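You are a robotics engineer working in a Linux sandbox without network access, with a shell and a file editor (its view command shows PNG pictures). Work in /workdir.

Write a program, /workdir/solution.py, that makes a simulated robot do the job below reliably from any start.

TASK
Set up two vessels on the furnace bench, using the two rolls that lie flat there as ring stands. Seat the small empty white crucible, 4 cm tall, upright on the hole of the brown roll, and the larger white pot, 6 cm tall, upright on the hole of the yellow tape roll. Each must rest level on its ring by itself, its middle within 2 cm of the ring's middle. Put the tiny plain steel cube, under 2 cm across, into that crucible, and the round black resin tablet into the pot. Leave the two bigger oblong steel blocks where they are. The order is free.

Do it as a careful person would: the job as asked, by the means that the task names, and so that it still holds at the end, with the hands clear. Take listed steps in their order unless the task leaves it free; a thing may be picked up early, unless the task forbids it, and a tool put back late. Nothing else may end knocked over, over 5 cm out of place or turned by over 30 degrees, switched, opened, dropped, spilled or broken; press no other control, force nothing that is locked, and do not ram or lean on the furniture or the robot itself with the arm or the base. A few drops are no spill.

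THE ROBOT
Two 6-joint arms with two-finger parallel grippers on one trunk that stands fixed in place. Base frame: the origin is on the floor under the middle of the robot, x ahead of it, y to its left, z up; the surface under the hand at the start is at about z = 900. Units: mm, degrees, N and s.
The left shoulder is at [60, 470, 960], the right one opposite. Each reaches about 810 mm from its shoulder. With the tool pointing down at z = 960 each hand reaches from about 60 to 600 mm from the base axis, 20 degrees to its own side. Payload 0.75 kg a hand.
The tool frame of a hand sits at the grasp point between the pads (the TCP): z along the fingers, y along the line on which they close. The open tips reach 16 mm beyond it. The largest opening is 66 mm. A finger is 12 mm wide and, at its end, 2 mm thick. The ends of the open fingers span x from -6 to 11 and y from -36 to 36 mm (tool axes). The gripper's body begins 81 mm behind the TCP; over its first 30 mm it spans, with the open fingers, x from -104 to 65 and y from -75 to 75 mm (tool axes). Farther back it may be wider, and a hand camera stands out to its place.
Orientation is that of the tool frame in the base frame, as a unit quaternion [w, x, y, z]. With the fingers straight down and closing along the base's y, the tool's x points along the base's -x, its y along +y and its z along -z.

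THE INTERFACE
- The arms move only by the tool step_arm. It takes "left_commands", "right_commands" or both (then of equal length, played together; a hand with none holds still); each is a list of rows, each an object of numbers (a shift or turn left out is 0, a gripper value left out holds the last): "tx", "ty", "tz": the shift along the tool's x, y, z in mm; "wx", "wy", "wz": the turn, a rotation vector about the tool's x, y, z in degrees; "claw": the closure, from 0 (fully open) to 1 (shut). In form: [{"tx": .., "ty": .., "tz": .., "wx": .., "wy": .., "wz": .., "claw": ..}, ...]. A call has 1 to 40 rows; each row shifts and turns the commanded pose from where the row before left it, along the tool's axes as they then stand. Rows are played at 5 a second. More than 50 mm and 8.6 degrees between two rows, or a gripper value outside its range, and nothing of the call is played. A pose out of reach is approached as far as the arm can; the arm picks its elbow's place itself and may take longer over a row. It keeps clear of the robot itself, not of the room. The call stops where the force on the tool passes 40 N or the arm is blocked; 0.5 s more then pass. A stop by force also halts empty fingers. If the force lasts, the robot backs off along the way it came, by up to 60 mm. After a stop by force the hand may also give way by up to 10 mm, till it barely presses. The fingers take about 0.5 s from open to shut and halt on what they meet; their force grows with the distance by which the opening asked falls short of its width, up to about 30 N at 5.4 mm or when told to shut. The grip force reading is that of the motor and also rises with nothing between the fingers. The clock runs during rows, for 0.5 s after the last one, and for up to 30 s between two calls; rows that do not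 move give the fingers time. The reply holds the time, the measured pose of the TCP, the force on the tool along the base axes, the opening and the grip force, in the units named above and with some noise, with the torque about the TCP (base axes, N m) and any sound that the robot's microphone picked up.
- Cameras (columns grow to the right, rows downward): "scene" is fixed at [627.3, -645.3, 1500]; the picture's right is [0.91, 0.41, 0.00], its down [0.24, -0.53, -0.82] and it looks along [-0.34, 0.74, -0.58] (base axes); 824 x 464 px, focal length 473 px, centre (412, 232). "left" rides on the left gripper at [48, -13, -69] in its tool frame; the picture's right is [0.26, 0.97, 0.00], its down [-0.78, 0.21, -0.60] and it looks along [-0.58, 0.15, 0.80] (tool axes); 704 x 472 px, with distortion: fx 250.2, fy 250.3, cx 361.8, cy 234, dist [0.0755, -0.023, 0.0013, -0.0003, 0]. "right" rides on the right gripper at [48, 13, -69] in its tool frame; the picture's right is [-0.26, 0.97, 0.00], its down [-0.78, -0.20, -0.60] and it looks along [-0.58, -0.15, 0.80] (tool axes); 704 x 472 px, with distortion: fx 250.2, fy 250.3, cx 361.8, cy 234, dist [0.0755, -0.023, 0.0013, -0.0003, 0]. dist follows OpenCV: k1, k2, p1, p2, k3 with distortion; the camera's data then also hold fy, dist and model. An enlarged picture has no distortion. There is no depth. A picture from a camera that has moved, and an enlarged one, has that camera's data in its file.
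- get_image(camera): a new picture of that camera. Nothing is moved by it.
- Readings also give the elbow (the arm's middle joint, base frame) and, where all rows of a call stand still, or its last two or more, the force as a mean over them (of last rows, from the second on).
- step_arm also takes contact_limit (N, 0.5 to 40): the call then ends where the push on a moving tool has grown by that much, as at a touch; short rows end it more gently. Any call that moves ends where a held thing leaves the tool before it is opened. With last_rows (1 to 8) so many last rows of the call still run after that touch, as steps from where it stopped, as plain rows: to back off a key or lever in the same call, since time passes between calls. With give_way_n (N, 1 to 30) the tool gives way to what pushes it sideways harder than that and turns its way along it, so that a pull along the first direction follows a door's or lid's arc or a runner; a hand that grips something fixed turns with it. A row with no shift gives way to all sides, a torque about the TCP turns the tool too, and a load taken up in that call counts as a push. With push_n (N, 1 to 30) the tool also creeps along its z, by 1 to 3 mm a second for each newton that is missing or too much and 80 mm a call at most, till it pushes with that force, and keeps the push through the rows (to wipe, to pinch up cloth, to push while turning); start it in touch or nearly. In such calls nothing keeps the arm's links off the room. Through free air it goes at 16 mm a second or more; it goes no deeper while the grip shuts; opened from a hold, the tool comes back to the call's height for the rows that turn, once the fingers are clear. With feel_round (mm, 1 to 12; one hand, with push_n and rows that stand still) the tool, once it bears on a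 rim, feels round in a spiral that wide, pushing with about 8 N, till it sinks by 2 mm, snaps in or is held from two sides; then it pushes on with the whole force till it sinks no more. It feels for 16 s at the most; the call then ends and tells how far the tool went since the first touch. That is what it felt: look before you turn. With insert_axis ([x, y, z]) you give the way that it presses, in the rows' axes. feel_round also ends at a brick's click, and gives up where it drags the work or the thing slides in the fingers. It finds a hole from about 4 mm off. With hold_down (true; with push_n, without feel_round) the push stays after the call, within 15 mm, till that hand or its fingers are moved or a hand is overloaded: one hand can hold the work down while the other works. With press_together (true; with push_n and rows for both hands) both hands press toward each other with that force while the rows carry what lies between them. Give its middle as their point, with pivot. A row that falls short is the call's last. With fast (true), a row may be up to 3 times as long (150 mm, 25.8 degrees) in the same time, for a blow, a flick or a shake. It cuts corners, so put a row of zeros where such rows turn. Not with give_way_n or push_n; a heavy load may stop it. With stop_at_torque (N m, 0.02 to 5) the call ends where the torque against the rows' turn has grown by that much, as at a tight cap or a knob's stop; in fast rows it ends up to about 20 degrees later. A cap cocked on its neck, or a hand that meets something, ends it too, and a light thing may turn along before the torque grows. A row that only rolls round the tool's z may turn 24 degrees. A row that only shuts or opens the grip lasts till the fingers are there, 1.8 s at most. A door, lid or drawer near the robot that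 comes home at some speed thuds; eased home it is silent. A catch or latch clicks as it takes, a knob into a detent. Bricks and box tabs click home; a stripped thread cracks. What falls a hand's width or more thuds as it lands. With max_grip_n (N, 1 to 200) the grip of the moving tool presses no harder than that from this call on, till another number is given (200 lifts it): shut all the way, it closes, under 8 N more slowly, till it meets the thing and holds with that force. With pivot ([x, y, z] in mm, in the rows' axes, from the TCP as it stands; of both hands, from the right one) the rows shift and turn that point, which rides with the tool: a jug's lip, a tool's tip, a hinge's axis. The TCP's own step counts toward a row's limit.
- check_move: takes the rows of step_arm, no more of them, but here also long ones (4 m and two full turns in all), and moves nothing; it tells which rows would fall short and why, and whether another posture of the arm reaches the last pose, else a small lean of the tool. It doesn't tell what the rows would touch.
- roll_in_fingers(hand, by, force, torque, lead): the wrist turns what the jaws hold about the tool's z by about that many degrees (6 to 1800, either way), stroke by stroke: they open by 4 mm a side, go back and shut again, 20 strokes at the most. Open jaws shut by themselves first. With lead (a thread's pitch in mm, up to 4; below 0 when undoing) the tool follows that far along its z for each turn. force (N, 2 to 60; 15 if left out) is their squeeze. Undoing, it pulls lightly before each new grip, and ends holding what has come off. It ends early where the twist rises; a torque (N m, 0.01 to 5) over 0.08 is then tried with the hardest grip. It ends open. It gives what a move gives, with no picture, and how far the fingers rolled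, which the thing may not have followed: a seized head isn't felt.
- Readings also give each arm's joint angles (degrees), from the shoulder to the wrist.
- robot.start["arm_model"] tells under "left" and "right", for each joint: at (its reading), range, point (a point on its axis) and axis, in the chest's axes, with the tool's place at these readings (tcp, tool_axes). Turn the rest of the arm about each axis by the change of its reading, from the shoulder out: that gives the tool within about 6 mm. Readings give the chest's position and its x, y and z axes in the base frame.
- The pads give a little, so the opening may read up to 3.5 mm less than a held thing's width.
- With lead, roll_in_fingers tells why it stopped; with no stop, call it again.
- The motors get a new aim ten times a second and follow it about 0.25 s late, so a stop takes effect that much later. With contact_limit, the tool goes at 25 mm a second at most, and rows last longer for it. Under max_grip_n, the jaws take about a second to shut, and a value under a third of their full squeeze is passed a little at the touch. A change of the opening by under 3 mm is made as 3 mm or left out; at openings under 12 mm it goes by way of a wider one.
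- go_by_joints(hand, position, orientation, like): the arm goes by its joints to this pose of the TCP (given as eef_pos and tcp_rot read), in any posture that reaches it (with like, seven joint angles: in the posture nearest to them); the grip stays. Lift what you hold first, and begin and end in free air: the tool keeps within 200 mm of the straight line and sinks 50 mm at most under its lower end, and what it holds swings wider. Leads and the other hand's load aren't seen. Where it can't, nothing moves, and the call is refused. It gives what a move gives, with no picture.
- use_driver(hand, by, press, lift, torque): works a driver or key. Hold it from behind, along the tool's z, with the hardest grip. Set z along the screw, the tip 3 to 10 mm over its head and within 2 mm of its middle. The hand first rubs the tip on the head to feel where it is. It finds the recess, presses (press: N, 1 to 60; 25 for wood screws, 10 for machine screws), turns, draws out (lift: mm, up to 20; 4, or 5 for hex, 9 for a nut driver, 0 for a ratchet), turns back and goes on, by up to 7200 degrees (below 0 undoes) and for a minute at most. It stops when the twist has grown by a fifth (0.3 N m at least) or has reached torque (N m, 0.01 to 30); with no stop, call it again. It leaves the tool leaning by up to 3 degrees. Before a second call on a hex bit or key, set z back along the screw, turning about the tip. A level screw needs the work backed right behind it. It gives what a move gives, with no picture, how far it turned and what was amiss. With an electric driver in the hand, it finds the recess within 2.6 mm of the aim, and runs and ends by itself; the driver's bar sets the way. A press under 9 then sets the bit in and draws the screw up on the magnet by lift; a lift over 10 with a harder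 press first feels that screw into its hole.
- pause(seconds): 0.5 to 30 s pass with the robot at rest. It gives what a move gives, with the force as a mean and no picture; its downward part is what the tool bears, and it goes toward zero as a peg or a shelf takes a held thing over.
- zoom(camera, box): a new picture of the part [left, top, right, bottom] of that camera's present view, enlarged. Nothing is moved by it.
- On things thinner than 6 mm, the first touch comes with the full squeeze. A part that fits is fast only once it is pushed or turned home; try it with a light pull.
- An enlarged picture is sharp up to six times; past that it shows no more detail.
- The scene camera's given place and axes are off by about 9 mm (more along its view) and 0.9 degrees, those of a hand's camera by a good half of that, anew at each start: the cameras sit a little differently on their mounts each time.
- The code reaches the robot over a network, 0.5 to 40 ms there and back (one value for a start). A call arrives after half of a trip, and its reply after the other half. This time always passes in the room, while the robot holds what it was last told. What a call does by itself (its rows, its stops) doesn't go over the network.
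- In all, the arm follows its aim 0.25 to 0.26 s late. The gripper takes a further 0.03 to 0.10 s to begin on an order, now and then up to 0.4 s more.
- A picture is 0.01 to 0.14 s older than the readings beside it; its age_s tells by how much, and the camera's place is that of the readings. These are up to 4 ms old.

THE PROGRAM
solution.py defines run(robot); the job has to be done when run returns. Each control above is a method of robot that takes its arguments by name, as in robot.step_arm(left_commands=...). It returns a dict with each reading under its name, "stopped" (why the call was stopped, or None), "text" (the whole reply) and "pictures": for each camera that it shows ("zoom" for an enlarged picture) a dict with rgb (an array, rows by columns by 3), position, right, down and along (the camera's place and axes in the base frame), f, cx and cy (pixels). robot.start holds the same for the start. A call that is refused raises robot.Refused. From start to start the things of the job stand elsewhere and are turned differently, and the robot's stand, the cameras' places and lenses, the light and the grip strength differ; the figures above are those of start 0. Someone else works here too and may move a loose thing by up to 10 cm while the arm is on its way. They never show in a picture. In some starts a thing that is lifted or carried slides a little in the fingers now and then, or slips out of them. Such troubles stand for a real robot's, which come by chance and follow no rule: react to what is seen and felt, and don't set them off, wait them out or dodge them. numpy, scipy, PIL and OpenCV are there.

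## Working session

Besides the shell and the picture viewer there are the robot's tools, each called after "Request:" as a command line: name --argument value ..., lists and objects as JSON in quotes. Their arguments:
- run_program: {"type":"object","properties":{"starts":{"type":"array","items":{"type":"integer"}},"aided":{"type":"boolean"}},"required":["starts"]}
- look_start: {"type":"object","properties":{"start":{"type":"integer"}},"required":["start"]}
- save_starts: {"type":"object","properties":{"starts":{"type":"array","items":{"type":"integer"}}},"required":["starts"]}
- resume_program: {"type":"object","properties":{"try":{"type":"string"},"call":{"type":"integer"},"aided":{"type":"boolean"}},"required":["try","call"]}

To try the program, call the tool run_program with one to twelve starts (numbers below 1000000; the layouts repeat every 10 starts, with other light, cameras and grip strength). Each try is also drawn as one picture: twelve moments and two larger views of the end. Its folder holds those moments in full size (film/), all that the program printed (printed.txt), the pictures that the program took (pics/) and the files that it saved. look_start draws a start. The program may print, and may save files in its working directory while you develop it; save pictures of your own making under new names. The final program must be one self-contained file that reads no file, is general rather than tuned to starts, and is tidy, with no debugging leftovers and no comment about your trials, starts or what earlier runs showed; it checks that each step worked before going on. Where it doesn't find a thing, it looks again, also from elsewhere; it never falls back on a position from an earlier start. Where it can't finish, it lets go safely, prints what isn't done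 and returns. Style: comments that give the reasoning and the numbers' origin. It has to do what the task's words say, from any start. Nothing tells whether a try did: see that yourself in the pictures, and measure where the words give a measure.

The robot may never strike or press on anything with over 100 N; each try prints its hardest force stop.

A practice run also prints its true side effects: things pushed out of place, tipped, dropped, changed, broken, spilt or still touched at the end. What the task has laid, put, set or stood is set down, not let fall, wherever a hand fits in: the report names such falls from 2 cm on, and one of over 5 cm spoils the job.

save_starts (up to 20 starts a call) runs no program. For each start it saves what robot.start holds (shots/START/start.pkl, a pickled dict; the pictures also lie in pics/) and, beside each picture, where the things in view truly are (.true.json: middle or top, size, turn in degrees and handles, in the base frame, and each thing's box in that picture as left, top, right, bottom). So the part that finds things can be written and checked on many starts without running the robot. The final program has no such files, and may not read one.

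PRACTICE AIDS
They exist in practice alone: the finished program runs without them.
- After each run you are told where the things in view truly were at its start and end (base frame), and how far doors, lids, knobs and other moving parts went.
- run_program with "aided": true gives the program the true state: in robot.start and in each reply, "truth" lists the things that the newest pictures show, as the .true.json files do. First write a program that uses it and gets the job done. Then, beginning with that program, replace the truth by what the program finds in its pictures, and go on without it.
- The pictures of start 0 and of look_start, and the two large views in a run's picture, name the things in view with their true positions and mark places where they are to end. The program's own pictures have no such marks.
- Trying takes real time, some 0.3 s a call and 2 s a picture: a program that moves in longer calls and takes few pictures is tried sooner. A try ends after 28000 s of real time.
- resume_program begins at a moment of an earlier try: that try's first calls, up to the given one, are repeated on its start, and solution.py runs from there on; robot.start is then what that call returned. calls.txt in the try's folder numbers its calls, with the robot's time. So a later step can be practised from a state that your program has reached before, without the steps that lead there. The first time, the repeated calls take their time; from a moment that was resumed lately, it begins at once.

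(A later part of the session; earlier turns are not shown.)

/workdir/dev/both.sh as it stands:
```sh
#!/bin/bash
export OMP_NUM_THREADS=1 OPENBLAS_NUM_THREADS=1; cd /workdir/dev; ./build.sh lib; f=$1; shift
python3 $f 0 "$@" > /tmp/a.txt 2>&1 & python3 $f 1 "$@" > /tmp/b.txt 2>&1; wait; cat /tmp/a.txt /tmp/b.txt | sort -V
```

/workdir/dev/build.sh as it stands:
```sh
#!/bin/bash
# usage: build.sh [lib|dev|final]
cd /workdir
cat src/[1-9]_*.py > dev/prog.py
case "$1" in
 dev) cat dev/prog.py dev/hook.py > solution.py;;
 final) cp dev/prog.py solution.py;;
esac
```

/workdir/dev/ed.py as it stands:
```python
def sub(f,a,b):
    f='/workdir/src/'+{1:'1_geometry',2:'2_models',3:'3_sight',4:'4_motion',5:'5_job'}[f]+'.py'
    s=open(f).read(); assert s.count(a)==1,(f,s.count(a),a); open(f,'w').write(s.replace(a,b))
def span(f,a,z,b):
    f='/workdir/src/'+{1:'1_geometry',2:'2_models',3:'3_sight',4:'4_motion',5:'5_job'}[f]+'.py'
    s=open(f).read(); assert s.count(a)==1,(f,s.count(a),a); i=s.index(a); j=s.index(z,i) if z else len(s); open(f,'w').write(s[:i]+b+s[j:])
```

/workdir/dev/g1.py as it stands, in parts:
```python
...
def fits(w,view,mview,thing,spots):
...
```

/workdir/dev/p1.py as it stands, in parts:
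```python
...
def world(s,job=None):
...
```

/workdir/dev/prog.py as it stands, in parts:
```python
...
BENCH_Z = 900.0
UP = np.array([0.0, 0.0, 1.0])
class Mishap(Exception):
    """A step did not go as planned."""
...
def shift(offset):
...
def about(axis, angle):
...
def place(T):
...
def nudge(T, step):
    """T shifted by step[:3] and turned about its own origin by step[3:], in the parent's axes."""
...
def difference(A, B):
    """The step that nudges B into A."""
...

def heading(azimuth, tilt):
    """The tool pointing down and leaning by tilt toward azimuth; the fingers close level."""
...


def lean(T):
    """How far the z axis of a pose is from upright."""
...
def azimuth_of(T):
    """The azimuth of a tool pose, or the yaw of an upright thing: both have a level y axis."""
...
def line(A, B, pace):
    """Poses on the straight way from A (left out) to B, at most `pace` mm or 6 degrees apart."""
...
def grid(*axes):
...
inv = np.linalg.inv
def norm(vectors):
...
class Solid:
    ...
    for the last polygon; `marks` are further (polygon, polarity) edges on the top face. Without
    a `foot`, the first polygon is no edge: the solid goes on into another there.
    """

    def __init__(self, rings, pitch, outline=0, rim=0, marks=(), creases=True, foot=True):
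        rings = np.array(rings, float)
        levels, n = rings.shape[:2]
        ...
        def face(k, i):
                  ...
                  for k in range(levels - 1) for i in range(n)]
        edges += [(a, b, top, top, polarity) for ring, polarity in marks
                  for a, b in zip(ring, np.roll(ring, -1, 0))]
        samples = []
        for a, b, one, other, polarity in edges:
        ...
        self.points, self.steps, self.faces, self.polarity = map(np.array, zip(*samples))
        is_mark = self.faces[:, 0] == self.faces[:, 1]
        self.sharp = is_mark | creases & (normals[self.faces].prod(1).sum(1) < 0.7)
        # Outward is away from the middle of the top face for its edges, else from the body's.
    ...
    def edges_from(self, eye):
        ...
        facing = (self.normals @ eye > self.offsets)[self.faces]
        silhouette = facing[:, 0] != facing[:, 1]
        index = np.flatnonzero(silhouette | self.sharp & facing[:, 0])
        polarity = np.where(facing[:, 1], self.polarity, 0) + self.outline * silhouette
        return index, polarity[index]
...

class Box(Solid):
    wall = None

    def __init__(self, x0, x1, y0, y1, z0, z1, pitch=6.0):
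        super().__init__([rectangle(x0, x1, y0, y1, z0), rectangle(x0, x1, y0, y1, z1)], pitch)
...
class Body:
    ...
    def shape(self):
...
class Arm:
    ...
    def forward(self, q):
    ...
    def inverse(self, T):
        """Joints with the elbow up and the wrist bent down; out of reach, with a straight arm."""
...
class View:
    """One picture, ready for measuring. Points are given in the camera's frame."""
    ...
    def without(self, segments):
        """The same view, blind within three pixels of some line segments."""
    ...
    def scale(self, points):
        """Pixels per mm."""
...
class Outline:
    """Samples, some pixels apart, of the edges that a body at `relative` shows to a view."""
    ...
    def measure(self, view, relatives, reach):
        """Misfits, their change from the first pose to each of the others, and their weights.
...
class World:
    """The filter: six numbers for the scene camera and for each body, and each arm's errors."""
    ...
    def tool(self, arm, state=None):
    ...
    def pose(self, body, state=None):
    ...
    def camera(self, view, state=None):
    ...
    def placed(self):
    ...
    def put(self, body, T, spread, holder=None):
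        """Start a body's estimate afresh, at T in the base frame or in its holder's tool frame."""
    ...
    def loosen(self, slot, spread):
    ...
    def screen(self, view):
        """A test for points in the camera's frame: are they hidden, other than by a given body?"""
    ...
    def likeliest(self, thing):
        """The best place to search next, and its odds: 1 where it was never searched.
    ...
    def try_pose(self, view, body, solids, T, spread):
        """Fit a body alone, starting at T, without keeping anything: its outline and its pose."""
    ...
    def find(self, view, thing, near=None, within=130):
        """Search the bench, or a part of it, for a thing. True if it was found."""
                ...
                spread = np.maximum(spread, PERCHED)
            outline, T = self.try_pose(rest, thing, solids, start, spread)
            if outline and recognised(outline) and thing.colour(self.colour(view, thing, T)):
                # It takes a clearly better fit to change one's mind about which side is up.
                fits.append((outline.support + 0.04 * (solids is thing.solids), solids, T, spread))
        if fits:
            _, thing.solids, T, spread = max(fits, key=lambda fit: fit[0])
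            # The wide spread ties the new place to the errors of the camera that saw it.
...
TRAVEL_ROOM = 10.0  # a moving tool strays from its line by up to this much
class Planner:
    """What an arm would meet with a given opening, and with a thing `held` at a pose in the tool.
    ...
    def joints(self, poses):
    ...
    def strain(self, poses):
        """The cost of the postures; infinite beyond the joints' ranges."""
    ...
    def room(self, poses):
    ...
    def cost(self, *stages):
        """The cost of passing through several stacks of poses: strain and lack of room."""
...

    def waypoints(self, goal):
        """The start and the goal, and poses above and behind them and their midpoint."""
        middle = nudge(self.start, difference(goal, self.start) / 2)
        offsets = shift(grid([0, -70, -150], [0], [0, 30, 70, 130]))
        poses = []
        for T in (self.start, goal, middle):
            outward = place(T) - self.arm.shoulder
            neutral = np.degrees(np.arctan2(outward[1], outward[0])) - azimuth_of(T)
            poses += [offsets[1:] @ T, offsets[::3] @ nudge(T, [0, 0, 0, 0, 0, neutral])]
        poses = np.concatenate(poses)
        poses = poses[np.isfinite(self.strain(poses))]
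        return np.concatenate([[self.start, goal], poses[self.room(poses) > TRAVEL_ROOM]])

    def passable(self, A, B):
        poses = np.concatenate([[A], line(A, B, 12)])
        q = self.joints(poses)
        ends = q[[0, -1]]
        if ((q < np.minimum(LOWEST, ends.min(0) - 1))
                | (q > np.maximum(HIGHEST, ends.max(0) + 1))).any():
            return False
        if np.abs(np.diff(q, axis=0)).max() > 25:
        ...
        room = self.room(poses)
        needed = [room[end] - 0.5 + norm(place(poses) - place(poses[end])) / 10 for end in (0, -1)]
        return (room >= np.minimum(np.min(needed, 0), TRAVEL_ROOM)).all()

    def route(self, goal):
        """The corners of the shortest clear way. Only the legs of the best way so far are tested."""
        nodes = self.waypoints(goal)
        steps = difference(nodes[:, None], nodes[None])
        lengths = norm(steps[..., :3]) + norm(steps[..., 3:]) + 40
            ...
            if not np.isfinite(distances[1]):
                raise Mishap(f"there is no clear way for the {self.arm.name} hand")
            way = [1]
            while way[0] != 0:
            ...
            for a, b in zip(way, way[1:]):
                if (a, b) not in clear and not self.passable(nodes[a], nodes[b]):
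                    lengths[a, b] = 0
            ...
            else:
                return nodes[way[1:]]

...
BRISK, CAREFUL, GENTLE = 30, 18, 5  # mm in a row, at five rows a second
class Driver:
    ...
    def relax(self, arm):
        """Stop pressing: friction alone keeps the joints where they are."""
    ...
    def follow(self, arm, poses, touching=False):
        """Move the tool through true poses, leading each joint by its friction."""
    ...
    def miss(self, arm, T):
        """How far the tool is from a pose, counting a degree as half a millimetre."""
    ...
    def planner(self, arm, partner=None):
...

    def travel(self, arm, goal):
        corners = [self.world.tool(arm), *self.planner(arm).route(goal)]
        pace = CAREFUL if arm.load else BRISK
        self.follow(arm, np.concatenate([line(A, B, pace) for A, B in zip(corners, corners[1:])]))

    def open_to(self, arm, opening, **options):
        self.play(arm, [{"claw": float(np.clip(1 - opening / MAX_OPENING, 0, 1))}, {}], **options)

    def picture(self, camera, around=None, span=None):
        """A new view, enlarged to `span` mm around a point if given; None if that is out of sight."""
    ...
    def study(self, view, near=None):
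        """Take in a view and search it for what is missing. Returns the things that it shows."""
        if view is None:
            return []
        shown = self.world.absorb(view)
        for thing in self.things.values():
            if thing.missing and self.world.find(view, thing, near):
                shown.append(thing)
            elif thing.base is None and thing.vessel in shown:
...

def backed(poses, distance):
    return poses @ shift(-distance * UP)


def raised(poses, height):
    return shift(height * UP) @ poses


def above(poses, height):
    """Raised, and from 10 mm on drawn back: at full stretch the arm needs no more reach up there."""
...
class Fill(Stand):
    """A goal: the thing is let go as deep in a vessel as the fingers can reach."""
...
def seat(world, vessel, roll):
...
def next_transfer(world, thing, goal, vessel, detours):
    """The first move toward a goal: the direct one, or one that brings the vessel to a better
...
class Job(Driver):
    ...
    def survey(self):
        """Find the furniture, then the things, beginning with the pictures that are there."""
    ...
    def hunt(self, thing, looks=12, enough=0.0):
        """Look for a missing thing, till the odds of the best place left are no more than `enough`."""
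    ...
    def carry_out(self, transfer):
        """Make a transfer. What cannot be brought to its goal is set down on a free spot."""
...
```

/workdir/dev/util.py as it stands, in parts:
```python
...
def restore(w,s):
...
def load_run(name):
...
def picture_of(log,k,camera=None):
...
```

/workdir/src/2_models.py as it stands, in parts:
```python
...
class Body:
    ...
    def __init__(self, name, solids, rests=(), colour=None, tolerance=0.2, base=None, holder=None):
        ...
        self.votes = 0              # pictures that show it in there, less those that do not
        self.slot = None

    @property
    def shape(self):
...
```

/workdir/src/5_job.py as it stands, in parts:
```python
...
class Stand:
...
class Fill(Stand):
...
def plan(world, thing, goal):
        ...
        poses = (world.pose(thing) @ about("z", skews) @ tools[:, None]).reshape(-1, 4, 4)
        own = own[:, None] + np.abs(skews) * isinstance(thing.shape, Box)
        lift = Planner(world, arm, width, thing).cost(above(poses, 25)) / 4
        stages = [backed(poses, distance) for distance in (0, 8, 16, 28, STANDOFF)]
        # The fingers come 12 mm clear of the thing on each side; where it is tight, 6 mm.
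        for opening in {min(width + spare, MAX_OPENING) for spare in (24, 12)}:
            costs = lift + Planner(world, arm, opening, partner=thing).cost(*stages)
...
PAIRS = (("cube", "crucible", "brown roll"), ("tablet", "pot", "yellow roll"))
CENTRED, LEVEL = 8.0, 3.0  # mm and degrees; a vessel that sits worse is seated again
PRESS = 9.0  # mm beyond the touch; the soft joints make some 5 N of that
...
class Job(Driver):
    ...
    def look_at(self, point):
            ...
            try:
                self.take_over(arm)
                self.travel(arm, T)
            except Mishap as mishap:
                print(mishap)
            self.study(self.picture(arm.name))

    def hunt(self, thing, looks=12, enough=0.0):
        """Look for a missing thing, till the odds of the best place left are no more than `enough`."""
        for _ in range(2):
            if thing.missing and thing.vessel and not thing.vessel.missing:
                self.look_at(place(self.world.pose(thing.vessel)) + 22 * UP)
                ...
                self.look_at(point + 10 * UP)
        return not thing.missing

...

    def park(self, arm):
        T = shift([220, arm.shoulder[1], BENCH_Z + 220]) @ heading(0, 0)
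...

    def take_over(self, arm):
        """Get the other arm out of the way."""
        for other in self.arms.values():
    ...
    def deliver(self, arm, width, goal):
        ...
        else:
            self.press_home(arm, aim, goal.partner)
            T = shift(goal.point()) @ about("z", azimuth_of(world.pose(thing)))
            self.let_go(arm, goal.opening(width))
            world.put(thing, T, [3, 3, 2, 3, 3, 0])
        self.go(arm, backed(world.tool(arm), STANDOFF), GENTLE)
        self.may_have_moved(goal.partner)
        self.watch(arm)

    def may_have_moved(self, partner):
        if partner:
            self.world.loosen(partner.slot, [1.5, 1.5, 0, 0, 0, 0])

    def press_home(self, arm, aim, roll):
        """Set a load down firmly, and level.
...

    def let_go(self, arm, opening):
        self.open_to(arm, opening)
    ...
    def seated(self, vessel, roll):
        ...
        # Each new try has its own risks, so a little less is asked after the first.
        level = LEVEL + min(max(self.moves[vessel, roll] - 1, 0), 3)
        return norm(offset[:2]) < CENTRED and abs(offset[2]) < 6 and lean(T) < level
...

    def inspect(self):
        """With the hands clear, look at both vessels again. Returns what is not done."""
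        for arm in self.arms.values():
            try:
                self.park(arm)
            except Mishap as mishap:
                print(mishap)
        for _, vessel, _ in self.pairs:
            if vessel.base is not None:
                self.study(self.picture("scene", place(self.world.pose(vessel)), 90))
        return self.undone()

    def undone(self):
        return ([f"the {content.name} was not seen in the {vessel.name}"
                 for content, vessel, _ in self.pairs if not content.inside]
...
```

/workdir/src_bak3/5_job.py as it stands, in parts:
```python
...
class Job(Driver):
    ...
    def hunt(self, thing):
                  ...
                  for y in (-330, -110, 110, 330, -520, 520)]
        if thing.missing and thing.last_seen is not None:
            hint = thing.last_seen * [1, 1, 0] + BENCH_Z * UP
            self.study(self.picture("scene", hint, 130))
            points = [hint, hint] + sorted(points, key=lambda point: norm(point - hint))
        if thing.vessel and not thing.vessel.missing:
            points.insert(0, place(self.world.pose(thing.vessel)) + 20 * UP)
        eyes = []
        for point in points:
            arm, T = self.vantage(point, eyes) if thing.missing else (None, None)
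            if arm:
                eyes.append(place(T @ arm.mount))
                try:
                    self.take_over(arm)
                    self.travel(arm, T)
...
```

```bash
cd /workdir/dev; export OMP_NUM_THREADS=1 OPENBLAS_NUM_THREADS=1; cat p1.py | head -40; python3 - <<'E'
from ed import *
span(4,'    def waypoints(self, goal):','    def passable(','''    def waypoints(self, goal):
        """The start and the goal, then poses above and behind these and the way between them."""
        ends = np.array([self.start, goal])
        # The shortest turn of the hand may cross the end of a joint's range; the joints' own way
        # never does. It tilts the hand, though, which is undone for a load.
        between = self.arm.forward(np.linspace(*self.arm.inverse(ends), 5)[1:-1])
        if self.loaded:
            tilts = np.degrees(np.cross(between[:, :3, :3] @ self.start[2, :3], UP))
            between = nudge(between, np.c_[0 * tilts, tilts])
        offsets = shift(grid([0, -70, -150], [0], [0, 30, 70, 130]))
        poses = []
        for T in (*ends, nudge(self.start, difference(goal, self.start) / 2)):
            outward = place(T) - self.arm.shoulder
            neutral = np.degrees(np.arctan2(outward[1], outward[0])) - azimuth_of(T)
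            poses += [offsets[1:] @ T, offsets[::3] @ nudge(T, [0, 0, 0, 0, 0, neutral])]
        poses = np.concatenate(poses + [offsets[::2] @ T for T in between])
        poses = poses[np.isfinite(self.strain(poses))]
        return np.concatenate([ends, poses[self.room(poses) > TRAVEL_ROOM]])

''')
E
cat > j6.py <<'E'
from util import *
import prog as P, sys
from prog import *
part=int(sys.argv[1]); rng=np.random.default_rng(part)
for run in ['013_start0','013_start1','013_start2','013_start3','013_start4','013_start5','013_start6','015_start27','015_start28','013_start9'][part::2]:
    log,snaps=load_run(run); w=World(log[0][2]); restore(w,snaps[5][3]); fails=0; n=0; t0=time.time(); worst=0
    for name,arm in w.arms.items():
        other=[a for a in w.arms.values() if a is not arm][0]
        park=lambda a:shift([220, a.shoulder[1], BENCH_Z + 220]) @ heading(0, 0)
        other.joints=other.inverse(park(other)); arm.opening=66
        pl=Planner(w,arm,66,bystanders=[other])
        pts=np.array([place(w.pose(t))+[0,0,20] for t in w.placed()]); N=1500
        poses=shift(pts[rng.integers(len(pts),size=N)]+rng.normal(size=(N,3))*[40,40,0])@heading(rng.uniform(0,360,N),rng.uniform(-50,65,N))@shift(np.outer(-rng.choice([45,85,150],N),UP))
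        c=pl.cost(poses); poses=poses[c<150][:24]
        for i,T in enumerate(poses):
            for A,B in((T,park(arm)),(poses[i-1],T)):
                pl.start=A; n+=1; t=time.time()
                try: r=pl.route(B)
                except Mishap: fails+=1; print(run,name,'FAIL',place(A).round(),pl.joints(A).round(),pl.room(A[None]).round(),'->',place(B).round(),pl.joints(B).round(),pl.room(B[None]).round())
                worst=max(worst,time.time()-t)
    print(run,'routes',n,'fails',fails,'t %.0f worst %.1f'%(time.time()-t0,worst))
E
./both.sh j6.py
```

```text
from util import *
import prog as P
def world(s,job=None):
    st=pickle.load(open(f'/workdir/shots/{s}/start.pkl','rb')); tr=truths(s)+truths((s+10)%20)
    R=type('R',(),{'start':st}); j=P.Job(R); w=j.world
    w.put(w.furniture,P.shift([250+ROOM[s%10][0],-220+ROOM[s%10][1],900]),np.zeros(6)); seen=set()
    for t in tr:
        k=(t['name'],tuple(np.round(np.array(t.get('centre',[0,0,0]))/20)))
        if k in seen or t['name'] not in NAMES or abs(t['centre'][1])>620: continue
        seen.add(k)
        for n in NAMES[t['name']]:
            if w.things[n].base is None: w.put(w.things[n],P.shift(t['centre'][:2]+[900])@P.about('z',t['yaw']),np.zeros(6)); break
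    for a in w.arms.values(): a.joints=a.inverse(P.shift([220,a.shoulder[1],1120])@P.heading(0,0))
    return j
def show(j,t):
    w=j.world; arm=t.arm; thing=t.thing; T=w.pose(thing)@P.about('z',t.skew)@t.grip; held=P.inv(t.grip); c=P.end_costs(w,arm,thing,held[None],t.width,t.goal)[0]; E=t.goal.ends(thing,held[None],t.width)[0][0,c.argmin()]
    fall=P.apply(E@held,thing.shape.middle[None])[0,2]-thing.height/2-6-t.goal.point()[2]
    f=lambda T:'az %4.0f tilt %3.0f q %s'%(P.azimuth_of(T),np.degrees(np.arctan2((P.about('z',-P.azimuth_of(T))@T)[0,2],-T[2,2])),arm.inverse(T).round(0)[2:])
    print('  ',thing.name,'>',t.goal.partner.name if t.goal.partner else t.goal.spot,arm.name,'c %.0f w %.0f op %.0f'%(t.cost,t.width,t.opening),'skew %d'%t.skew if thing.name=='cube' else '',f(T),'room %.1f'%P.Planner(w,arm,t.opening,partner=thing).room(np.array([P.backed(T,d) for d in(0,8,16,28)])).min(),'->',f(E),'fall %.1f'%fall if isinstance(t.goal,P.Fill) else '',end=' ')
def play(j):
    w=j.world
    for c,v,r in j.pairs:
        for _ in range(5):
            if j.seated(v,r) and c.inside: break
            t0=time.time(); t=j.next_move(c,v,r)
            if not t.arm: print('   NONE',c.name,v.name,c.inside); break
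            show(j,t); print('%.1fs'%(time.time()-t0),flush=True)
            if isinstance(t.goal,P.Fill): c.inside=True; c.base=None
            else: w.put(v,P.shift(t.goal.point()),np.zeros(6))
if __name__=='__main__':
  for s in map(int,sys.argv[1:]):
    j=world(s); print(s); play(j)
013_start0 left FAIL [317. 494. 960.] [ 25. -10. 126. -27.  77. -61.] [7.] -> [237. 372. 989.] [-63. -35. 143.  35.  76. -99.] [20.]
013_start0 left FAIL [317. 494. 960.] [ 25. -10. 126. -27.  77. -61.] [7.] -> [ 220.  470. 1120.] [  1. -36. 111.  -2. 106.   0.] [20.]
013_start0 left FAIL [385. -70. 955.] [-65.  37.  63.  26.  51. -48.] [16.] -> [317. 494. 960.] [ 25. -10. 126. -27.  77. -61.] [7.]
013_start0 routes 96 fails 3 t 19 worst 3.4
013_start1 routes 96 fails 0 t 8 worst 0.8
013_start2 routes 96 fails 0 t 8 worst 0.5
013_start3 routes 96 fails 0 t 8 worst 0.5
013_start4 routes 96 fails 0 t 14 worst 1.3
013_start5 left FAIL [328. 527. 964.] [  7. -15. 125.   6.  68. 108.] [9.] -> [ 220.  470. 1120.] [  1. -36. 110.  -4. 107.  -2.] [20.]
013_start5 routes 96 fails 1 t 13 worst 1.4
013_start6 routes 96 fails 0 t 9 worst 1.0
013_start9 left FAIL [324. 446. 942.] [ 33. -16. 156. -78.  60. 133.] [0.] -> [367. 386. 969.] [ -48.   -6.  134.   63.   66. -122.] [4.]
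013_start9 left FAIL [367. 386. 969.] [ -48.   -6.  134.   63.   66. -122.] [4.] -> [260. 433. 981.] [ 27. -47. 154. -47.  63.  87.] [20.]
013_start9 left FAIL [367. 386. 969.] [ -48.   -6.  134.   63.   66. -122.] [4.] -> [ 220.  470. 1120.] [ -3. -36. 111.  -0. 104.  -3.] [20.]
013_start9 left FAIL [385. 187. 961.] [-50.  28.  74.  18.  94.  46.] [6.] -> [ 220.  470. 1120.] [ -3. -36. 111.  -0. 104.  -3.] [20.]
013_start9 routes 96 fails 4 t 16 worst 2.3
015_start27 routes 96 fails 0 t 9 worst 1.4
015_start28 routes 96 fails 0 t 10 worst 1.0
```

```bash
cd /workdir/dev; export OMP_NUM_THREADS=1 OPENBLAS_NUM_THREADS=1; python3 - <<'E'
from ed import *
sub(4,'    def waypoints(self, goal):','    def waypoints(self, goal, needed):')
sub(4,'''        poses = []
        for T in (*ends,''','''        poses = [backed(ends, 50)]
        for T in (*ends,''')
sub(4,'poses[self.room(poses) > TRAVEL_ROOM]])','poses[self.room(poses) > needed]])')
sub(4,'def passable(self, A, B):','def passable(self, A, B, needed):')
sub(4,'''        needed = [room[end] - 0.5 + norm(place(poses) - place(poses[end])) / 10 for end in (0, -1)]
        return (room >= np.minimum(np.min(needed, 0), TRAVEL_ROOM)).all()
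''','''        ramps = [room[end] - 0.5 + norm(place(poses) - place(poses[end])) * needed / 100
                 for end in (0, -1)]
        return (room >= np.minimum(np.min(ramps, 0), needed)).all()
''')
sub(4,'''    def route(self, goal):
        """The corners of the shortest clear way. Only the legs of the best way so far are tested."""
        nodes = self.waypoints(goal)
''','''    def route(self, goal, needed):
        """The corners of the shortest way with the needed room; none if there is no such way.

        Testing a leg is slow, so only those of the best way so far are tested.
        """
        nodes = self.waypoints(goal, needed)
''')
sub(4,'''                raise Mishap(f"there is no clear way for the {self.arm.name} hand")
''','''                return []
''')
sub(4,'self.passable(nodes[a], nodes[b]):','self.passable(nodes[a], nodes[b], needed):')
sub(4,'                return nodes[way[1:]]','                return nodes[way]')
span(4,'    def travel(self, arm, goal):','    def open_to(','''    def travel(self, arm, goal):
        """Go round all obstacles to a pose; if it has to be through a narrow place, slowly."""
        for room, pace in ((TRAVEL_ROOM, CAREFUL if arm.load else BRISK), (3, GENTLE)):
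            legs = [line(*leg, pace) for leg in itertools.pairwise(self.planner(arm).route(goal, room))]
            if legs:
                return self.follow(arm, np.concatenate(legs))
        raise Mishap(f"there is no clear way for the {arm.name} hand")

''')
span(5,'def backed(poses, distance):','def above(','')
sub(1,'''def heading(azimuth, tilt):''','''def backed(poses, distance):
    return poses @ shift(-distance * UP)


def raised(poses, height):
    return shift(height * UP) @ poses


def heading(azimuth, tilt):''')
E
python3 --version; sed -i 's/try: r=pl.route(B)/r=pl.route(B,10); m=not len(r); narrow+=m; r=pl.route(B,3) if m else r/; s/except Mishap: fails/if not len(r): fails/; s/fails=0; n=0/fails=0; narrow=0; n=0/; s/.fails.,fails/"fails",fails,"narrow",narrow/; s/\[:24\]/[:40]/' j6.py; ./both.sh j6.py
```

```text
Python 3.13.15
013_start0 left FAIL [460.  -1. 960.] [ -47.   38.   56.   -9.   61. -164.] [4.] -> [ 290.  538. 1042.] [ 45. -23. 124. -36.  88. -76.] [20.]
013_start0 routes 160 fails 1 narrow 5 t 22 worst 2.9
013_start1 routes 160 fails 0 narrow 2 t 14 worst 2.6
013_start2 routes 160 fails 0 narrow 0 t 9 worst 0.4
013_start3 routes 160 fails 0 narrow 0 t 10 worst 0.4
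013_start4 routes 160 fails 0 narrow 0 t 14 worst 0.8
013_start5 routes 160 fails 0 narrow 1 t 14 worst 0.7
013_start6 routes 160 fails 0 narrow 1 t 13 worst 1.5
013_start9 routes 160 fails 0 narrow 4 t 16 worst 1.8
015_start27 routes 160 fails 0 narrow 0 t 12 worst 1.0
015_start28 routes 160 fails 0 narrow 0 t 12 worst 1.1
```

```bash
cd /workdir/dev; export OMP_NUM_THREADS=1 OPENBLAS_NUM_THREADS=1; python3 - <<'E'
from ed import *
sub(4,'''            legs = [line(*leg, pace) for leg in itertools.pairwise(self.planner(arm).route(goal, room))]
''','''            corners = self.planner(arm).route(goal, room)
            legs = [line(A, B, pace) for A, B in zip(corners, corners[1:])]
''')
sub(1,'''    a `foot`, the first polygon is no edge: the solid goes on into another there.
    """
''','''    a `foot`, the first polygon is no edge: the solid goes on into another there.
    """

    wall = None  # its thickness, if the solid is an open cup
''')
sub(1,'''class Box(Solid):
    wall = None

''','''class Box(Solid):
''')
sub(1,'''        edges += [(a, b, top, top, polarity) for ring, polarity in marks
                  for a, b in zip(ring, np.roll(ring, -1, 0))]
''','''        # The inner edge of a cup's rim is only sharp on the near side, where it hides the wall.
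        edges += [(ring[i], ring[(i + 1) % n], top, face(levels - 2, i) if self.wall else top, polarity)
                  for ring, polarity in marks for i in range(n)]
''')
sub(1,'''        is_mark = self.faces[:, 0] == self.faces[:, 1]
        self.sharp = is_mark | creases''','''        self.is_mark = self.faces[:, 0] == top
        self.sharp = self.is_mark | creases''')
sub(1,'''        silhouette = facing[:, 0] != facing[:, 1]
        index = np.flatnonzero(silhouette | self.sharp & facing[:, 0])
''','''        silhouette = (facing[:, 0] != facing[:, 1]) & ~self.is_mark
        index = np.flatnonzero(silhouette | self.sharp & facing.all(1))
''')
E
./build.sh lib; cat > j7.py <<'E'
# support and pose error (lean vs truth) of a vessel over logged views, fitted freely
from util import *
import prog as P, sys
from prog import *
name=sys.argv[2]; part=int(sys.argv[1]); TN={'crucible':'crucible','pot':'dosing pot'}[name]
RUNS=['014_start0','014_start1','014_start3','014_start8','015_start20','015_start22','015_start23','015_start25','015_start27','015_start28'][part::2]
R=[]
for run in RUNS:
    log,snaps=load_run(run); w=World(log[0][2])
    for k,cam,pre,post,names in snaps:
        if name not in names: continue
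        restore(w,post); th=w.things[name]; tr=[t for t in log[k][2].get('truth',[]) if t['name']==TN]
        if th.base is None or not tr: continue
        view=View(cam,picture_of(log,k,cam)); C=w.camera(view); W=w.pose(th); T=inv(C)@W
        if view.scale(place(T))<1.3: continue
        x=np.zeros(5); S=np.array([2,2,1.5,4,4.])
        mk=lambda x:inv(C)@nudge(W,np.concatenate([x,np.zeros(x.shape[:-1]+(1,))],-1))
        o=Outline(view,th,T,w.screen(view))
        if len(o)<20 or o.share<.6: continue
        for reach in(6,4,3,2,2):
            m,c,wt=o.measure(view,mk(x+np.vstack([np.zeros(5),.01*np.eye(5)])),reach); c=c/.01
            x=x+np.linalg.solve((c*wt)@c.T+np.diag(S**-2),c@(wt*m)-x/S**2)
        eye=place(inv(T))-th.height*UP; el=np.degrees(np.arcsin(eye[2]/norm(eye)))
        R.append((cam=='scene',el,o.support,o.least_support,lean(C@mk(x)),tr[0]['tilt']))
pickle.dump(R,open(f'/tmp/j7_{part}.pkl','wb'))
E
cat > j7s.py <<'E'
from util import *
R=np.array(sum([pickle.load(open(f'/tmp/j7_{p}.pkl','rb')) for p in(0,1)],[]),float)
for sc in(0,1):
  for lo,hi in((-90,8),(8,20),(20,40),(40,60),(60,90)):
    r=R[(R[:,0]==sc)&(R[:,1]>=lo)&(R[:,1]<hi)]
    if len(r): print('scene' if sc else 'hand',lo,hi,len(r),'sup p10 %.2f med %.2f least p10 %.2f'%(*np.percentile(r[:,2],[10,50]),np.percentile(r[:,3],10)),'lean err rms %.1f max %.1f'%(np.sqrt(np.mean((r[:,4]-r[:,5])**2)),np.abs(r[:,4]-r[:,5]).max()))
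E
for n in crucible pot; do echo NEW $n; ./both.sh j7.py $n; python3 j7s.py; done
cp ../src/1_geometry.py /tmp/1.py; sed -i 's/face(levels - 2, i) if self.wall else top/top/' ../src/1_geometry.py; for n in crucible pot; do echo OLD $n; ./both.sh j7.py $n; python3 j7s.py; done; cp /tmp/1.py ../src/1_geometry.py
```

```text
NEW crucible
hand -90 8 62 sup p10 0.62 med 0.73 least p10 0.53 lean err rms 1.4 max 4.6
hand 8 20 44 sup p10 0.60 med 0.67 least p10 0.52 lean err rms 1.0 max 2.2
hand 20 40 24 sup p10 0.71 med 0.79 least p10 0.60 lean err rms 0.7 max 2.4
hand 40 60 16 sup p10 0.41 med 0.87 least p10 0.34 lean err rms 0.8 max 1.4
hand 60 90 32 sup p10 0.81 med 0.95 least p10 0.69 lean err rms 0.6 max 1.6
scene 20 40 1 sup p10 0.95 med 0.95 least p10 0.87 lean err rms 0.5 max 0.5
scene 40 60 19 sup p10 0.91 med 0.95 least p10 0.85 lean err rms 0.5 max 0.9
scene 60 90 4 sup p10 0.95 med 0.97 least p10 0.88 lean err rms 0.8 max 1.0
NEW pot
hand -90 8 49 sup p10 0.65 med 0.76 least p10 0.49 lean err rms 0.9 max 1.6
hand 8 20 37 sup p10 0.69 med 0.82 least p10 0.58 lean err rms 0.6 max 1.0
hand 20 40 21 sup p10 0.80 med 0.91 least p10 0.64 lean err rms 0.3 max 0.7
hand 40 60 17 sup p10 0.57 med 0.95 least p10 0.51 lean err rms 0.4 max 1.0
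hand 60 90 18 sup p10 0.78 med 0.88 least p10 0.69 lean err rms 0.7 max 1.4
scene 20 40 14 sup p10 0.85 med 0.91 least p10 0.78 lean err rms 0.3 max 0.5
scene 40 60 9 sup p10 0.91 med 0.93 least p10 0.80 lean err rms 0.3 max 0.6
OLD crucible
hand -90 8 62 sup p10 0.53 med 0.63 least p10 0.46 lean err rms 1.2 max 4.6
hand 8 20 44 sup p10 0.50 med 0.58 least p10 0.43 lean err rms 1.0 max 2.2
hand 20 40 23 sup p10 0.64 med 0.75 least p10 0.54 lean err rms 0.8 max 2.6
hand 40 60 15 sup p10 0.35 med 0.85 least p10 0.30 lean err rms 0.7 max 1.1
hand 60 90 32 sup p10 0.70 med 0.88 least p10 0.64 lean err rms 0.7 max 2.2
scene 20 40 1 sup p10 0.93 med 0.93 least p10 0.84 lean err rms 0.4 max 0.4
scene 40 60 19 sup p10 0.90 med 0.93 least p10 0.80 lean err rms 0.5 max 1.0
scene 60 90 5 sup p10 0.90 med 0.94 least p10 0.80 lean err rms 0.9 max 1.2
OLD pot
hand -90 8 49 sup p10 0.58 med 0.67 least p10 0.45 lean err rms 0.7 max 1.6
hand 8 20 37 sup p10 0.56 med 0.68 least p10 0.44 lean err rms 0.5 max 0.9
hand 20 40 20 sup p10 0.78 med 0.89 least p10 0.60 lean err rms 0.2 max 0.4
hand 40 60 17 sup p10 0.55 med 0.93 least p10 0.47 lean err rms 0.5 max 1.3
hand 60 90 18 sup p10 0.78 med 0.88 least p10 0.67 lean err rms 0.6 max 1.4
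scene 20 40 14 sup p10 0.87 med 0.93 least p10 0.79 lean err rms 0.2 max 0.4
scene 40 60 9 sup p10 0.91 med 0.96 least p10 0.82 lean err rms 0.2 max 0.4
```

```bash
cd /workdir/dev; export OMP_NUM_THREADS=1 OPENBLAS_NUM_THREADS=1; ./build.sh lib; python3 j1.py; cat g1.py g2.py; cat f4.py
```

```text
cam sd [3.85 3.99 1.29] [ 453.91 -278.5  1073.55] [[427.0, -294.0, 920.0]]
40 0.3 -> [ 431.   -294.62  900.43] sup 0.67 least 0.51 n 118 share 1.00 True
40 2 -> [ 431.42 -294.53  902.72] sup 1.00 least 0.97 n 118 share 1.00 True
40 4 -> [ 431.43 -294.51  902.83] sup 1.00 least 0.97 n 118 share 1.00 True
cam sd [3.72 3.73 1.23] [ 418.4  -200.65 1073.45] [[427.0, -294.0, 920.0]]
44 0.3 -> [ 431.63 -294.87  900.06] sup 0.71 least 0.63 n 128 share 0.62 True
44 2 -> [ 431.52 -294.14  901.64] sup 0.72 least 0.64 n 128 share 0.62 True
44 4 -> [ 431.46 -293.7   902.6 ] sup 0.70 least 0.63 n 128 share 0.62 True
cam sd [3.8  3.95 1.19] [ 482.49 -330.1  1133.13] [[427.0, -294.0, 920.0]]
46 0.3 -> [ 430.81 -294.47  900.  ] sup 0.47 least 0.27 n 98 share 0.76 False
46 2 -> [ 430.83 -294.5   900.21] sup 0.47 least 0.27 n 98 share 0.76 False
46 4 -> [ 430.89 -294.6   900.82] sup 0.47 least 0.27 n 98 share 0.76 False
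cam sd [3.65 3.59 0.52] [ 353.42 -195.52 1084.73] [[427.0, -294.0, 920.0]]
54 0.3 -> [ 431.03 -294.94  900.21] sup 0.92 least 0.85 n 149 share 1.00 True
54 2 -> [ 430.18 -293.73  902.31] sup 0.93 least 0.86 n 149 share 1.00 True
54 4 -> [ 430.07 -293.57  902.56] sup 0.93 least 0.86 n 149 share 1.00 True
cam sd [3.67 3.69 0.59] [ 417.81 -298.78 1086.34] [[427.0, -294.0, 920.0]]
56 0.3 -> [ 430.95 -294.32  900.1 ] sup 1.00 least 0.95 n 75 share 0.84 True
56 2 -> [ 430.94 -294.29  900.55] sup 1.00 least 0.95 n 75 share 0.84 True
56 4 -> [ 430.94 -294.29  900.59] sup 1.00 least 0.95 n 75 share 0.84 True
# true fits and best phantoms, with and without masks
from util import *
import prog as P, sys, glob, os
from prog import *
def fits(w,view,mview,thing,spots):
    tops = apply(inv(w.camera(view)), spots + thing.height * UP)
    usable = view.shows(tops) & (view.scale(tops) * thing.shape.radius > 8)
    usable[usable] = ~w.screen(view)(tops[usable], thing)
    out=[]
    for start, solids in itertools.product(w.candidates(mview, thing, spots[usable]), thing.variants):
        spread = ON_BENCH * [1, 1, 1, 1, 1, isinstance(thing.shape, Box) or lean(start) > 45]
        o, T = w.try_pose(mview, thing, solids, start, spread)
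        if o and o.support>0.3: out.append((o.support,o.least_support,len(o),o.share,o.scale,*w.colour(view,thing,T),*place(T),lean(T)))
    return out
rows=[]
names=sorted(os.path.basename(d) for d in glob.glob('/workdir/runs/013_start*') if not d.endswith('8'))+['010_start7']
for name in names[int(sys.argv[1])::2]:
    log,snaps=load_run(name); w=World(log[0][2])
    for i,(k,cam,pre,post,shown) in enumerate(snaps):
        if i>5 and i%3: continue
        if 'pictures' not in log[k][2] and i>5: continue
        restore(w,post); kk=k if i>5 or (cam=='scene' and i>0) else 0
        try: view=View(cam,picture_of(log,kk,cam))
        except Exception as e: print('skip',name,k,e); continue
        for n in('cube','tablet','crucible','pot','stud','block'):
            b=w.things[n]
            # phantom: a twin of the thing while the thing itself is known
            twin=make_things()[n]; twin.slot=b.slot
            w2=copy.copy(w); w2.things=dict(w.things); 
            if n in('tablet','crucible','pot'): twin.rests+=turned(on_its_side(twin.shape),15,360)
            w2.state=np.r_[w.state,np.zeros(6)]; w2.covariance=np.pad(w.covariance,(0,6)); twin.slot=slice(len(w.state),len(w.state)+6); w2.things['twin']=twin
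            spots=w2.open_spots(0.5*b.shape.radius,2.5)
            for mode,mv in(('plain',view),('mask',w2.unexplained(view,[]))):
                for f in fits(w2,view,mv,twin,spots): rows.append((name,k,cam,n,'ph',mode,f))
            if b.base is not None and not b.holder and abs(place(w.pose(b))[2]-900)<4 and not b.doubted:
                p=place(w.pose(b)); base=b.base; b.base=None
                spots=w.open_spots(0.5*b.shape.radius,2.5); spots=spots[norm(spots-p)<20]
                if len(spots):
                  for mode,mv in(('plain',view),('mask',w.unexplained(view,[]))):
                    F=[f for f in fits(w,view,mv,b,spots) if norm(np.array(f[8:11])-p)<6]
                    if F: rows.append((name,k,cam,n,'true',mode,max(F)))
                b.base=base
    pickle.dump(rows,open(f'/workdir/v/g1_{sys.argv[1]}.pkl','wb')); print(name,len(rows),flush=True)
from util import *
from prog import *
rows=sum((pickle.load(open(f'/workdir/v/g1_{i}.pkl','rb')) for i in(0,1)),[])
T=make_things()
def old(n,f): return f[3]>.45 and f[0]>(0.55 if n=='stud' else .33)+1.6/np.sqrt(f[2])
def rule(c,ls,sh): return lambda n,f: f[3]>sh and f[0]>c+1.6/np.sqrt(f[2]) and f[1]>ls
for nm,mode,r in[('old','plain',old),('old','mask',old),('.33 .25 .45','plain',rule(.33,.25,.45)),('.33 .25 .45','mask',rule(.33,.25,.45)),('.33 .3 .4','mask',rule(.33,.3,.4)),('.33 .35 .4','mask',rule(.33,.35,.4)),('.3 .35 .4','mask',rule(.3,.35,.4)),('.36 .3 .4','mask',rule(.36,.3,.4))]:
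    out=[]
    for n in('cube','tablet','crucible','pot','stud','block'):
        ok=lambda f:r(n,f) and T[n].colour(np.array(f[5:8]))
        tr=[x for x in rows if x[3]==n and x[4]=='true' and x[5]==mode]; ph={x[:2] for x in rows if x[3]==n and x[4]=='ph' and x[5]==mode and ok(x[6])}
        out.append('%s %d/%d ph %d'%(n,sum(ok(x[6]) for x in tr),len(tr),len(ph)))
    print(nm,mode,' | '.join(out))
r=rule(.33,.25,.4)
for x in rows:
    if x[4]=='ph' and x[5]=='mask' and r(x[3],x[6]) and T[x[3]].colour(np.array(x[6][5:8])): print(x[0][-1],*x[1:4],np.round(x[6],2).tolist())
print('tablet true colours',np.sort([np.mean(x[6][5:8]) for x in rows if x[3]=='tablet' and x[4]=='true' and x[5]=='mask']).round(2))
# offline survey on logged pictures
from f1 import *
def runs(pat):
    for d in sorted(glob.glob('/workdir/runs/'+pat)):
        n=os.path.basename(d); f=f'/workdir/v/sv_{n}.pkl'
        if not os.path.exists(f):
            log=pickle.load(open(d+'/log.pkl','rb')); k=1
            while log[k][0]=='zoom': k+=1
            pickle.dump((log[0][2],[picture_of(log,i) for i in range(1,k)]),open(f,'wb'))
        yield (n,*pickle.load(open(f,'rb')),truths(int(n.split('start')[1])%10))
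def survey(st,zs):
    w=World(st); v=View('scene',st['pictures']['scene']); w.find_furniture(v); R=[]
    for view in [v]+[View('scene',z) for z in zs]+[View(c,st['pictures'][c]) for c in('left','right')]:
        w.absorb(view)
        for b in w.things.values():
            if b.missing: w.find(view,b)
        yield w,view
def report(name,st,zs,tr):
    t0=time.time(); out=[]
    for w,view in survey(st,zs):
        out.append('%.1f'%resid(w,tr)[3])
    bad=[]
    for n,b in w.things.items():
        if b.base is None: bad.append(n+' missing'); continue
        p=place(w.pose(b)); t=true_of(n,p,tr)
        if t and norm(p[:2]-t['centre'][:2])>25: bad.append(n+' WRONG %d %d'%tuple(p[:2]))
    s=int(name.split('start')[-1])%10; F=w.pose(w.furniture); 
    A=[(place(w.pose(b))[:2],true_of(n,place(w.pose(b)),tr)) for n,b in w.things.items() if b.base is not None]; A=[(p@[1,1j],np.array(t['centre'][:2])@[1,1j]) for p,t in A if t and norm(p-t['centre'][:2])<25]; A,B=np.array(A).T
    z=((A-A.mean())*(B-B.mean()).conj()).sum(); z/=abs(z); f=(place(F)[:2]@[1,1j]-A.mean())/z+B.mean()-(250+ROOM[s][0]+1j*(ROOM[s][1]-220))
    print(name,'rms',' '.join(out),'n %d scale %.3f yaw %.1f'%resid(w,tr)[:3],'furn %.1f %.1f %.1f'%(f.real,f.imag,azimuth_of(F)-np.degrees(np.angle(z))),bad,'%.0fs'%(time.time()-t0),flush=True)
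if __name__=='__main__':
    L=list(runs(sys.argv[2] if len(sys.argv)>2 else '01[03]_start*'))+([(n,st,[],tr) for n,st,tr in starts() if int(n)>9] if len(sys.argv)<3 else [])
    for a in L[int(sys.argv[1])::2]: report(*a)
```

```bash
cd /workdir/dev; export OMP_NUM_THREADS=1 OPENBLAS_NUM_THREADS=1; python3 - <<'E'
from ed import *
sub(3,'''            outline, T = self.try_pose(rest, thing, solids, start, spread)
''','''            # The camera's height is as unsure as 2 mm, which from near by changes a thing's size.
            outline, T = self.try_pose(rest, thing, solids, start, np.maximum(spread, 2 * np.eye(6)[2]))
''')
sub(3,'''                fits.append((outline.support + 0.04 * (solids is thing.solids), solids, T, spread))
''','''                fits.append((outline.support + 0.04 * (solids is thing.solids), solids,
                             raised(T, start[2, 3] - T[2, 3]), spread))
''')
sub(4,'''            if thing.missing and self.world.find(view, thing, near):
''','''            if thing.vessel and thing.vessel.missing:
                continue  # seen in a vessel that is not known, it would seem to lie on the bench
            if thing.missing and self.world.find(view, thing, near):
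''')
sub(2,'''        self.slot = None

    def read(''','''        self.tried = []                      # the poses at which it set out to grip something
        self.slot = None

    def read(''')
sub(5,'''        own = own[:, None] + np.abs(skews) * isinstance(thing.shape, Box)
''','''        own = own[:, None] + np.abs(skews) * isinstance(thing.shape, Box)
        # A grip that has come to nothing twice gives way to others.
        tries = sum((norm(difference(poses, T)) < 20).reshape(own.shape) for T in arm.tried)
        own += 40 * np.maximum(tries - 1, 0)
''')
sub(5,'''        self.take_over(arm)
        self.open_to(arm, transfer.opening)
''','''        arm.tried.append(aim())
        self.take_over(arm)
        self.open_to(arm, transfer.opening)
''')
sub(5,'''            try:
                self.take_over(arm)
                self.travel(arm, T)
            except Mishap as mishap:
                print(mishap)
            self.study(''','''            self.take_over(arm)
            self.visit(arm, T)
            self.study(''')
span(5,'        for _ in range(2):\n            if thing.missing and thing.vessel','        return not thing.missing','''        if thing.missing and thing.last_seen is not None:
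            self.study(self.picture("scene", thing.last_seen, 150))
        for _ in range(2):
            if thing.missing and thing.vessel and not thing.vessel.missing:
                self.look_at(place(self.world.pose(thing.vessel)) + 22 * UP)
        for _ in range(looks):
            if not thing.missing:
                break
            point, odds = self.world.likeliest(thing)
            if odds <= enough:
                break
            self.look_at(point + 10 * UP)
''')
span(5,'    def park(self, arm):','    def take_over(','''    def visit(self, arm, T):
        """Travel to a pose that the job can also do without."""
        try:
            self.travel(arm, T)
        except Mishap as mishap:
            self.recover(arm, mishap)

    def park(self, arm):
        T = shift([220, arm.shoulder[1], BENCH_Z + 220]) @ heading(0, 0)
        if self.miss(arm, T) > 30:
            self.visit(arm, T)

''')
span(5,'    def press_home(','    def let_go(','''    def press_home(self, arm, T):
        """Set a load down firmly where the tool is at T.

        A crucible that is let go 1 mm above its seat pivots on one side of the hole and ends
        3 degrees askew. Pressed down, it draws the roll under its middle instead.
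        """
        outward = (place(T) - arm.shoulder) * [1, 1, 0]
        pressed = shift(-PRESS * (UP + YIELD * outward / norm(outward))) @ T
        way = [line(A, B, GENTLE / 2) for A, B in ((self.world.tool(arm), T), (T, pressed))]
        self.follow(arm, np.concatenate(way), touching=True)
        self.relax(arm)
        self.check_load(arm)

''')
sub(5,'''            self.press_home(arm, aim, goal.partner)
            T = shift(goal.point()) @ about("z", azimuth_of(world.pose(thing)))
            self.let_go(arm, goal.opening(width))
            world.put(thing, T, [3, 3, 2, 3, 3, 0])
''','''            self.press_home(arm, aim())
            self.let_go(arm, goal.opening(width))
            world.put(thing, shift(goal.point()), [3, 3, 2, 4, 4, 0])
''')
sub(5,'''        self.may_have_moved(goal.partner)
        self.watch(arm)

    def may_have_moved(self, partner):
        if partner:
            self.world.loosen(partner.slot, [1.5, 1.5, 0, 0, 0, 0])
''','''        if goal.partner:  # a touch may have shifted it
            world.loosen(goal.partner.slot, [2, 2, 0, 0, 0, 0])
        self.watch(arm)
''')
sub(5,'''CENTRED, LEVEL = 8.0, 3.0 ''','''CENTRED, LEVEL = 8.0, 4.0 ''')
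sub(5,'''SLID = ''','''YIELD = 0.17  # under that press the wrist gives, and the tool goes outward by this share of it
SLID = ''')
sub(5,'min(max(self.moves[vessel, roll] - 1, 0), 3)','np.clip(self.moves[vessel, roll] - 1, 0, 2)')
span(5,'    def inspect(self):','    def undone(','''    def inspect(self):
        """With the hands clear, look at both vessels again. Returns what is not done."""
        for _, vessel, _ in self.pairs:
            self.take_over(None)
            if vessel.base is not None:
                # The views past the fingers are too flat to show a lean well; this one counts more.
                self.world.loosen(vessel.slot, [1, 1, 1, 2, 2, 0])
                point = place(self.world.pose(vessel)) + vessel.height / 2 * UP
                if vessel not in self.study(self.picture("scene", point, 90)):
                    self.look_at(point)
        self.take_over(None)
        return self.undone()

''')
sub(5,'''        """Get the other arm out of the way."""''','''        """Get all arms but the given one out of the way."""''')
E
cd ..; grep -l "slipped" runs/*/trace.txt; grep -h -B3 "slipped" runs/*/trace.txt | cut -c1-200; ls -d runs/01[0-5]* | wc -l; grep -n "put(thing, shift(goal" -B12 -A8 src/5_job.py
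```

```text
runs/013_start0/trace.txt
runs/013_start3/trace.txt
runs/013_start5/trace.txt
runs/015_start23/trace.txt
20  held [0.3 -0.2 0.1 -0.6 0.9 -0.7]
21 MOVE right 20 to [429.6 -153.8 986.5] az 30 t 10 miss [-52.7 -82.8 -21.9 -0.4 -6.9 -44.] q [107. -14. 63. 64.] F 2 stopped in row 9 (right hand): the held thing left the tool; the commanded pose is
21 ## the right arm stopped: stopped in row 9 (right hand): the held thing left the tool; the commanded pose is now the measured one
21 ## the cube has slipped out of the fingers
--
127  held [-0.4 0.5 1.2 0.1 1.5 -0.9]
128 MOVE left 15 to [306.1 89.7 1068.5] az -60 t 0 miss [ 74.7 -102.4 -30.7 -17.9 -10.5 -0.2] q [48. -4. 79. 4.] F 6 stopped in row 8 (left hand): the held thing left the tool; the commanded pose is n
128 ## the left arm stopped: stopped in row 8 (left hand): the held thing left the tool; the commanded pose is now the measured one
128 ## the tablet has slipped out of the fingers
--
16 CLAW right 0.0 -> 15.2 14.2
17 MOVE right 6 to [531.5 -261.1 942.9] az 159 t 35 miss [-0.5 -0.6 -1.6 -0.2 0.3 -0.1] q [ 91. -34. 53. -104.] F 7 stopped in row 7 (right hand): the held thing left the tool; the commanded pose is n
17 ## the right arm stopped: stopped in row 7 (right hand): the held thing left the tool; the commanded pose is now the measured one
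17 ## the cube has slipped out of the fingers
--
56  held [-1.1 0.2 1.4 0.5 -1.3 -0.7]
57 MOVE left 24 to [419.9 270.7 1008.7] az 0 t 40 miss [-37. -307.6 -38.7 0.2 0.2 -47.4] q [80. 11. 35. -21.] F 7 stopped in row 6 (left hand): the held thing left the tool; the commanded pose is now 
57 ## the left arm stopped: stopped in row 6 (left hand): the held thing left the tool; the commanded pose is now the measured one
57 ## the tablet has slipped out of the fingers
--
19 CLAW right 0.0 -> 15.2 15.0
20 MOVE right 6 to [368.2 -145.8 949.4] az 14 t 20 miss [-0.2 0.1 0.7 0.1 0.1 0.3] q [102. -16. 53. 47.] F 6 stopped in row 7 (right hand): the held thing left the tool; the commanded pose is now the 
20 ## the right arm stopped: stopped in row 7 (right hand): the held thing left the tool; the commanded pose is now the measured one
20 ## the cube has slipped out of the fingers
--
36 CLAW right 0.0 -> 44.8 16.6
37 MOVE right 6 to [436.2 -299.3 968.7] az 105 t 55 miss [-0.3 -0.5 -1. 0.2 -0.1 -0.] q [ 99. 57. 85. -120.] F 2 stopped in row 7 (right hand): the held thing left the tool; the commanded pose is now 
37 ## the right arm stopped: stopped in row 7 (right hand): the held thing left the tool; the commanded pose is now the measured one
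37 ## the crucible has slipped out of the fingers
23
381-        self.close_in(arm, lambda: aim(rise - 10), 2.0, goal.partner)
382-        self.close_in(arm, lambda: aim(6), goal.within, goal.partner)
383-        if isinstance(goal, Fill):
384-            self.go(arm, aim(), GENTLE / 2)
385-            self.check_load(arm)
386-            self.let_go(arm, arm.opening + 3.5)
387-            self.lose(thing, goal.point())
388-            # Shut fingers come out without dragging the vessel along; they also prove it empty.
389-            self.open_to(arm, 0.5 * width)
390-        else:
391-            self.press_home(arm, aim())
392-            self.let_go(arm, goal.opening(width))
393:            world.put(thing, shift(goal.point()), [3, 3, 2, 4, 4, 0])
394-        self.go(arm, backed(world.tool(arm), STANDOFF), GENTLE)
395-        if goal.partner:  # a touch may have shifted it
396-            world.loosen(goal.partner.slot, [2, 2, 0, 0, 0, 0])
397-        self.watch(arm)
398-
399-    def press_home(self, arm, T):
400-        """Set a load down firmly where the tool is at T.
401-
```

```bash
cd /workdir/dev; export OMP_NUM_THREADS=1 OPENBLAS_NUM_THREADS=1; python3 - <<'E'
from ed import *
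sub(5,'''            self.let_go(arm, goal.opening(width))
            world.put(thing, shift(goal.point()), [3, 3, 2, 4, 4, 0])
''','''            T = shift(goal.point()) @ about("z", azimuth_of(world.pose(thing)))
            self.let_go(arm, goal.opening(width))
            world.put(thing, T, [3, 3, 2, 4, 4, 0])
''')
sub(5,'''        self.relax(arm)
        self.check_load(arm)
''','''        self.check_load(arm)
        if place(self.world.tool(arm))[2] < place(pressed)[2] + 1.5:
            raise Mishap(f"nothing bears the {arm.load.name}")
        self.relax(arm)
''')
E
cat > build.sh <<'E'
#!/bin/bash
# usage: build.sh [lib|dev|final] [experiment file]
cd /workdir
cat src/[1-9]_*.py > dev/prog.py
case "$1" in
 dev) cat dev/prog.py ${2:+dev/$2} dev/hook.py > solution.py;;
 final) cp dev/prog.py solution.py;;
esac
E
cat > x_press.py <<'E'


def _work(self):
    global YIELD
    self.survey(); c,v,r=self.pairs[0]; w=self.world
    self.hunt(c); self.hunt(v); self.hunt(r)
    for _ in range(4):
        if not c.inside and self.hunt(c):
            if c.inside: break
            self.carry_out(next_transfer(w,c,Fill(w,v),v,[seat(w,v,r)]))
    for i in range(9):
        YIELD=(0.17,0,0.33)[i%3]; self.hunt(v); self.hunt(r)
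        for a in self.arms.values(): a.tried=[]
        t=next_transfer(w,v,seat(w,v,r),v,[])
        if not t.arm: break
        self.carry_out(t); tr=self.robot.truth
        print('RESULT',YIELD,'tilt',tr['crucible']['tilt'],'est %.1f'%(lean(w.pose(v)) if v.base is not None else -1),'roll',tr['emery cloth roll']['centre'])
Job.work=_work
E
./build.sh dev x_press.py; python3 -c "import ast;ast.parse(open('../solution.py').read())"
```

```text
(no output)
```

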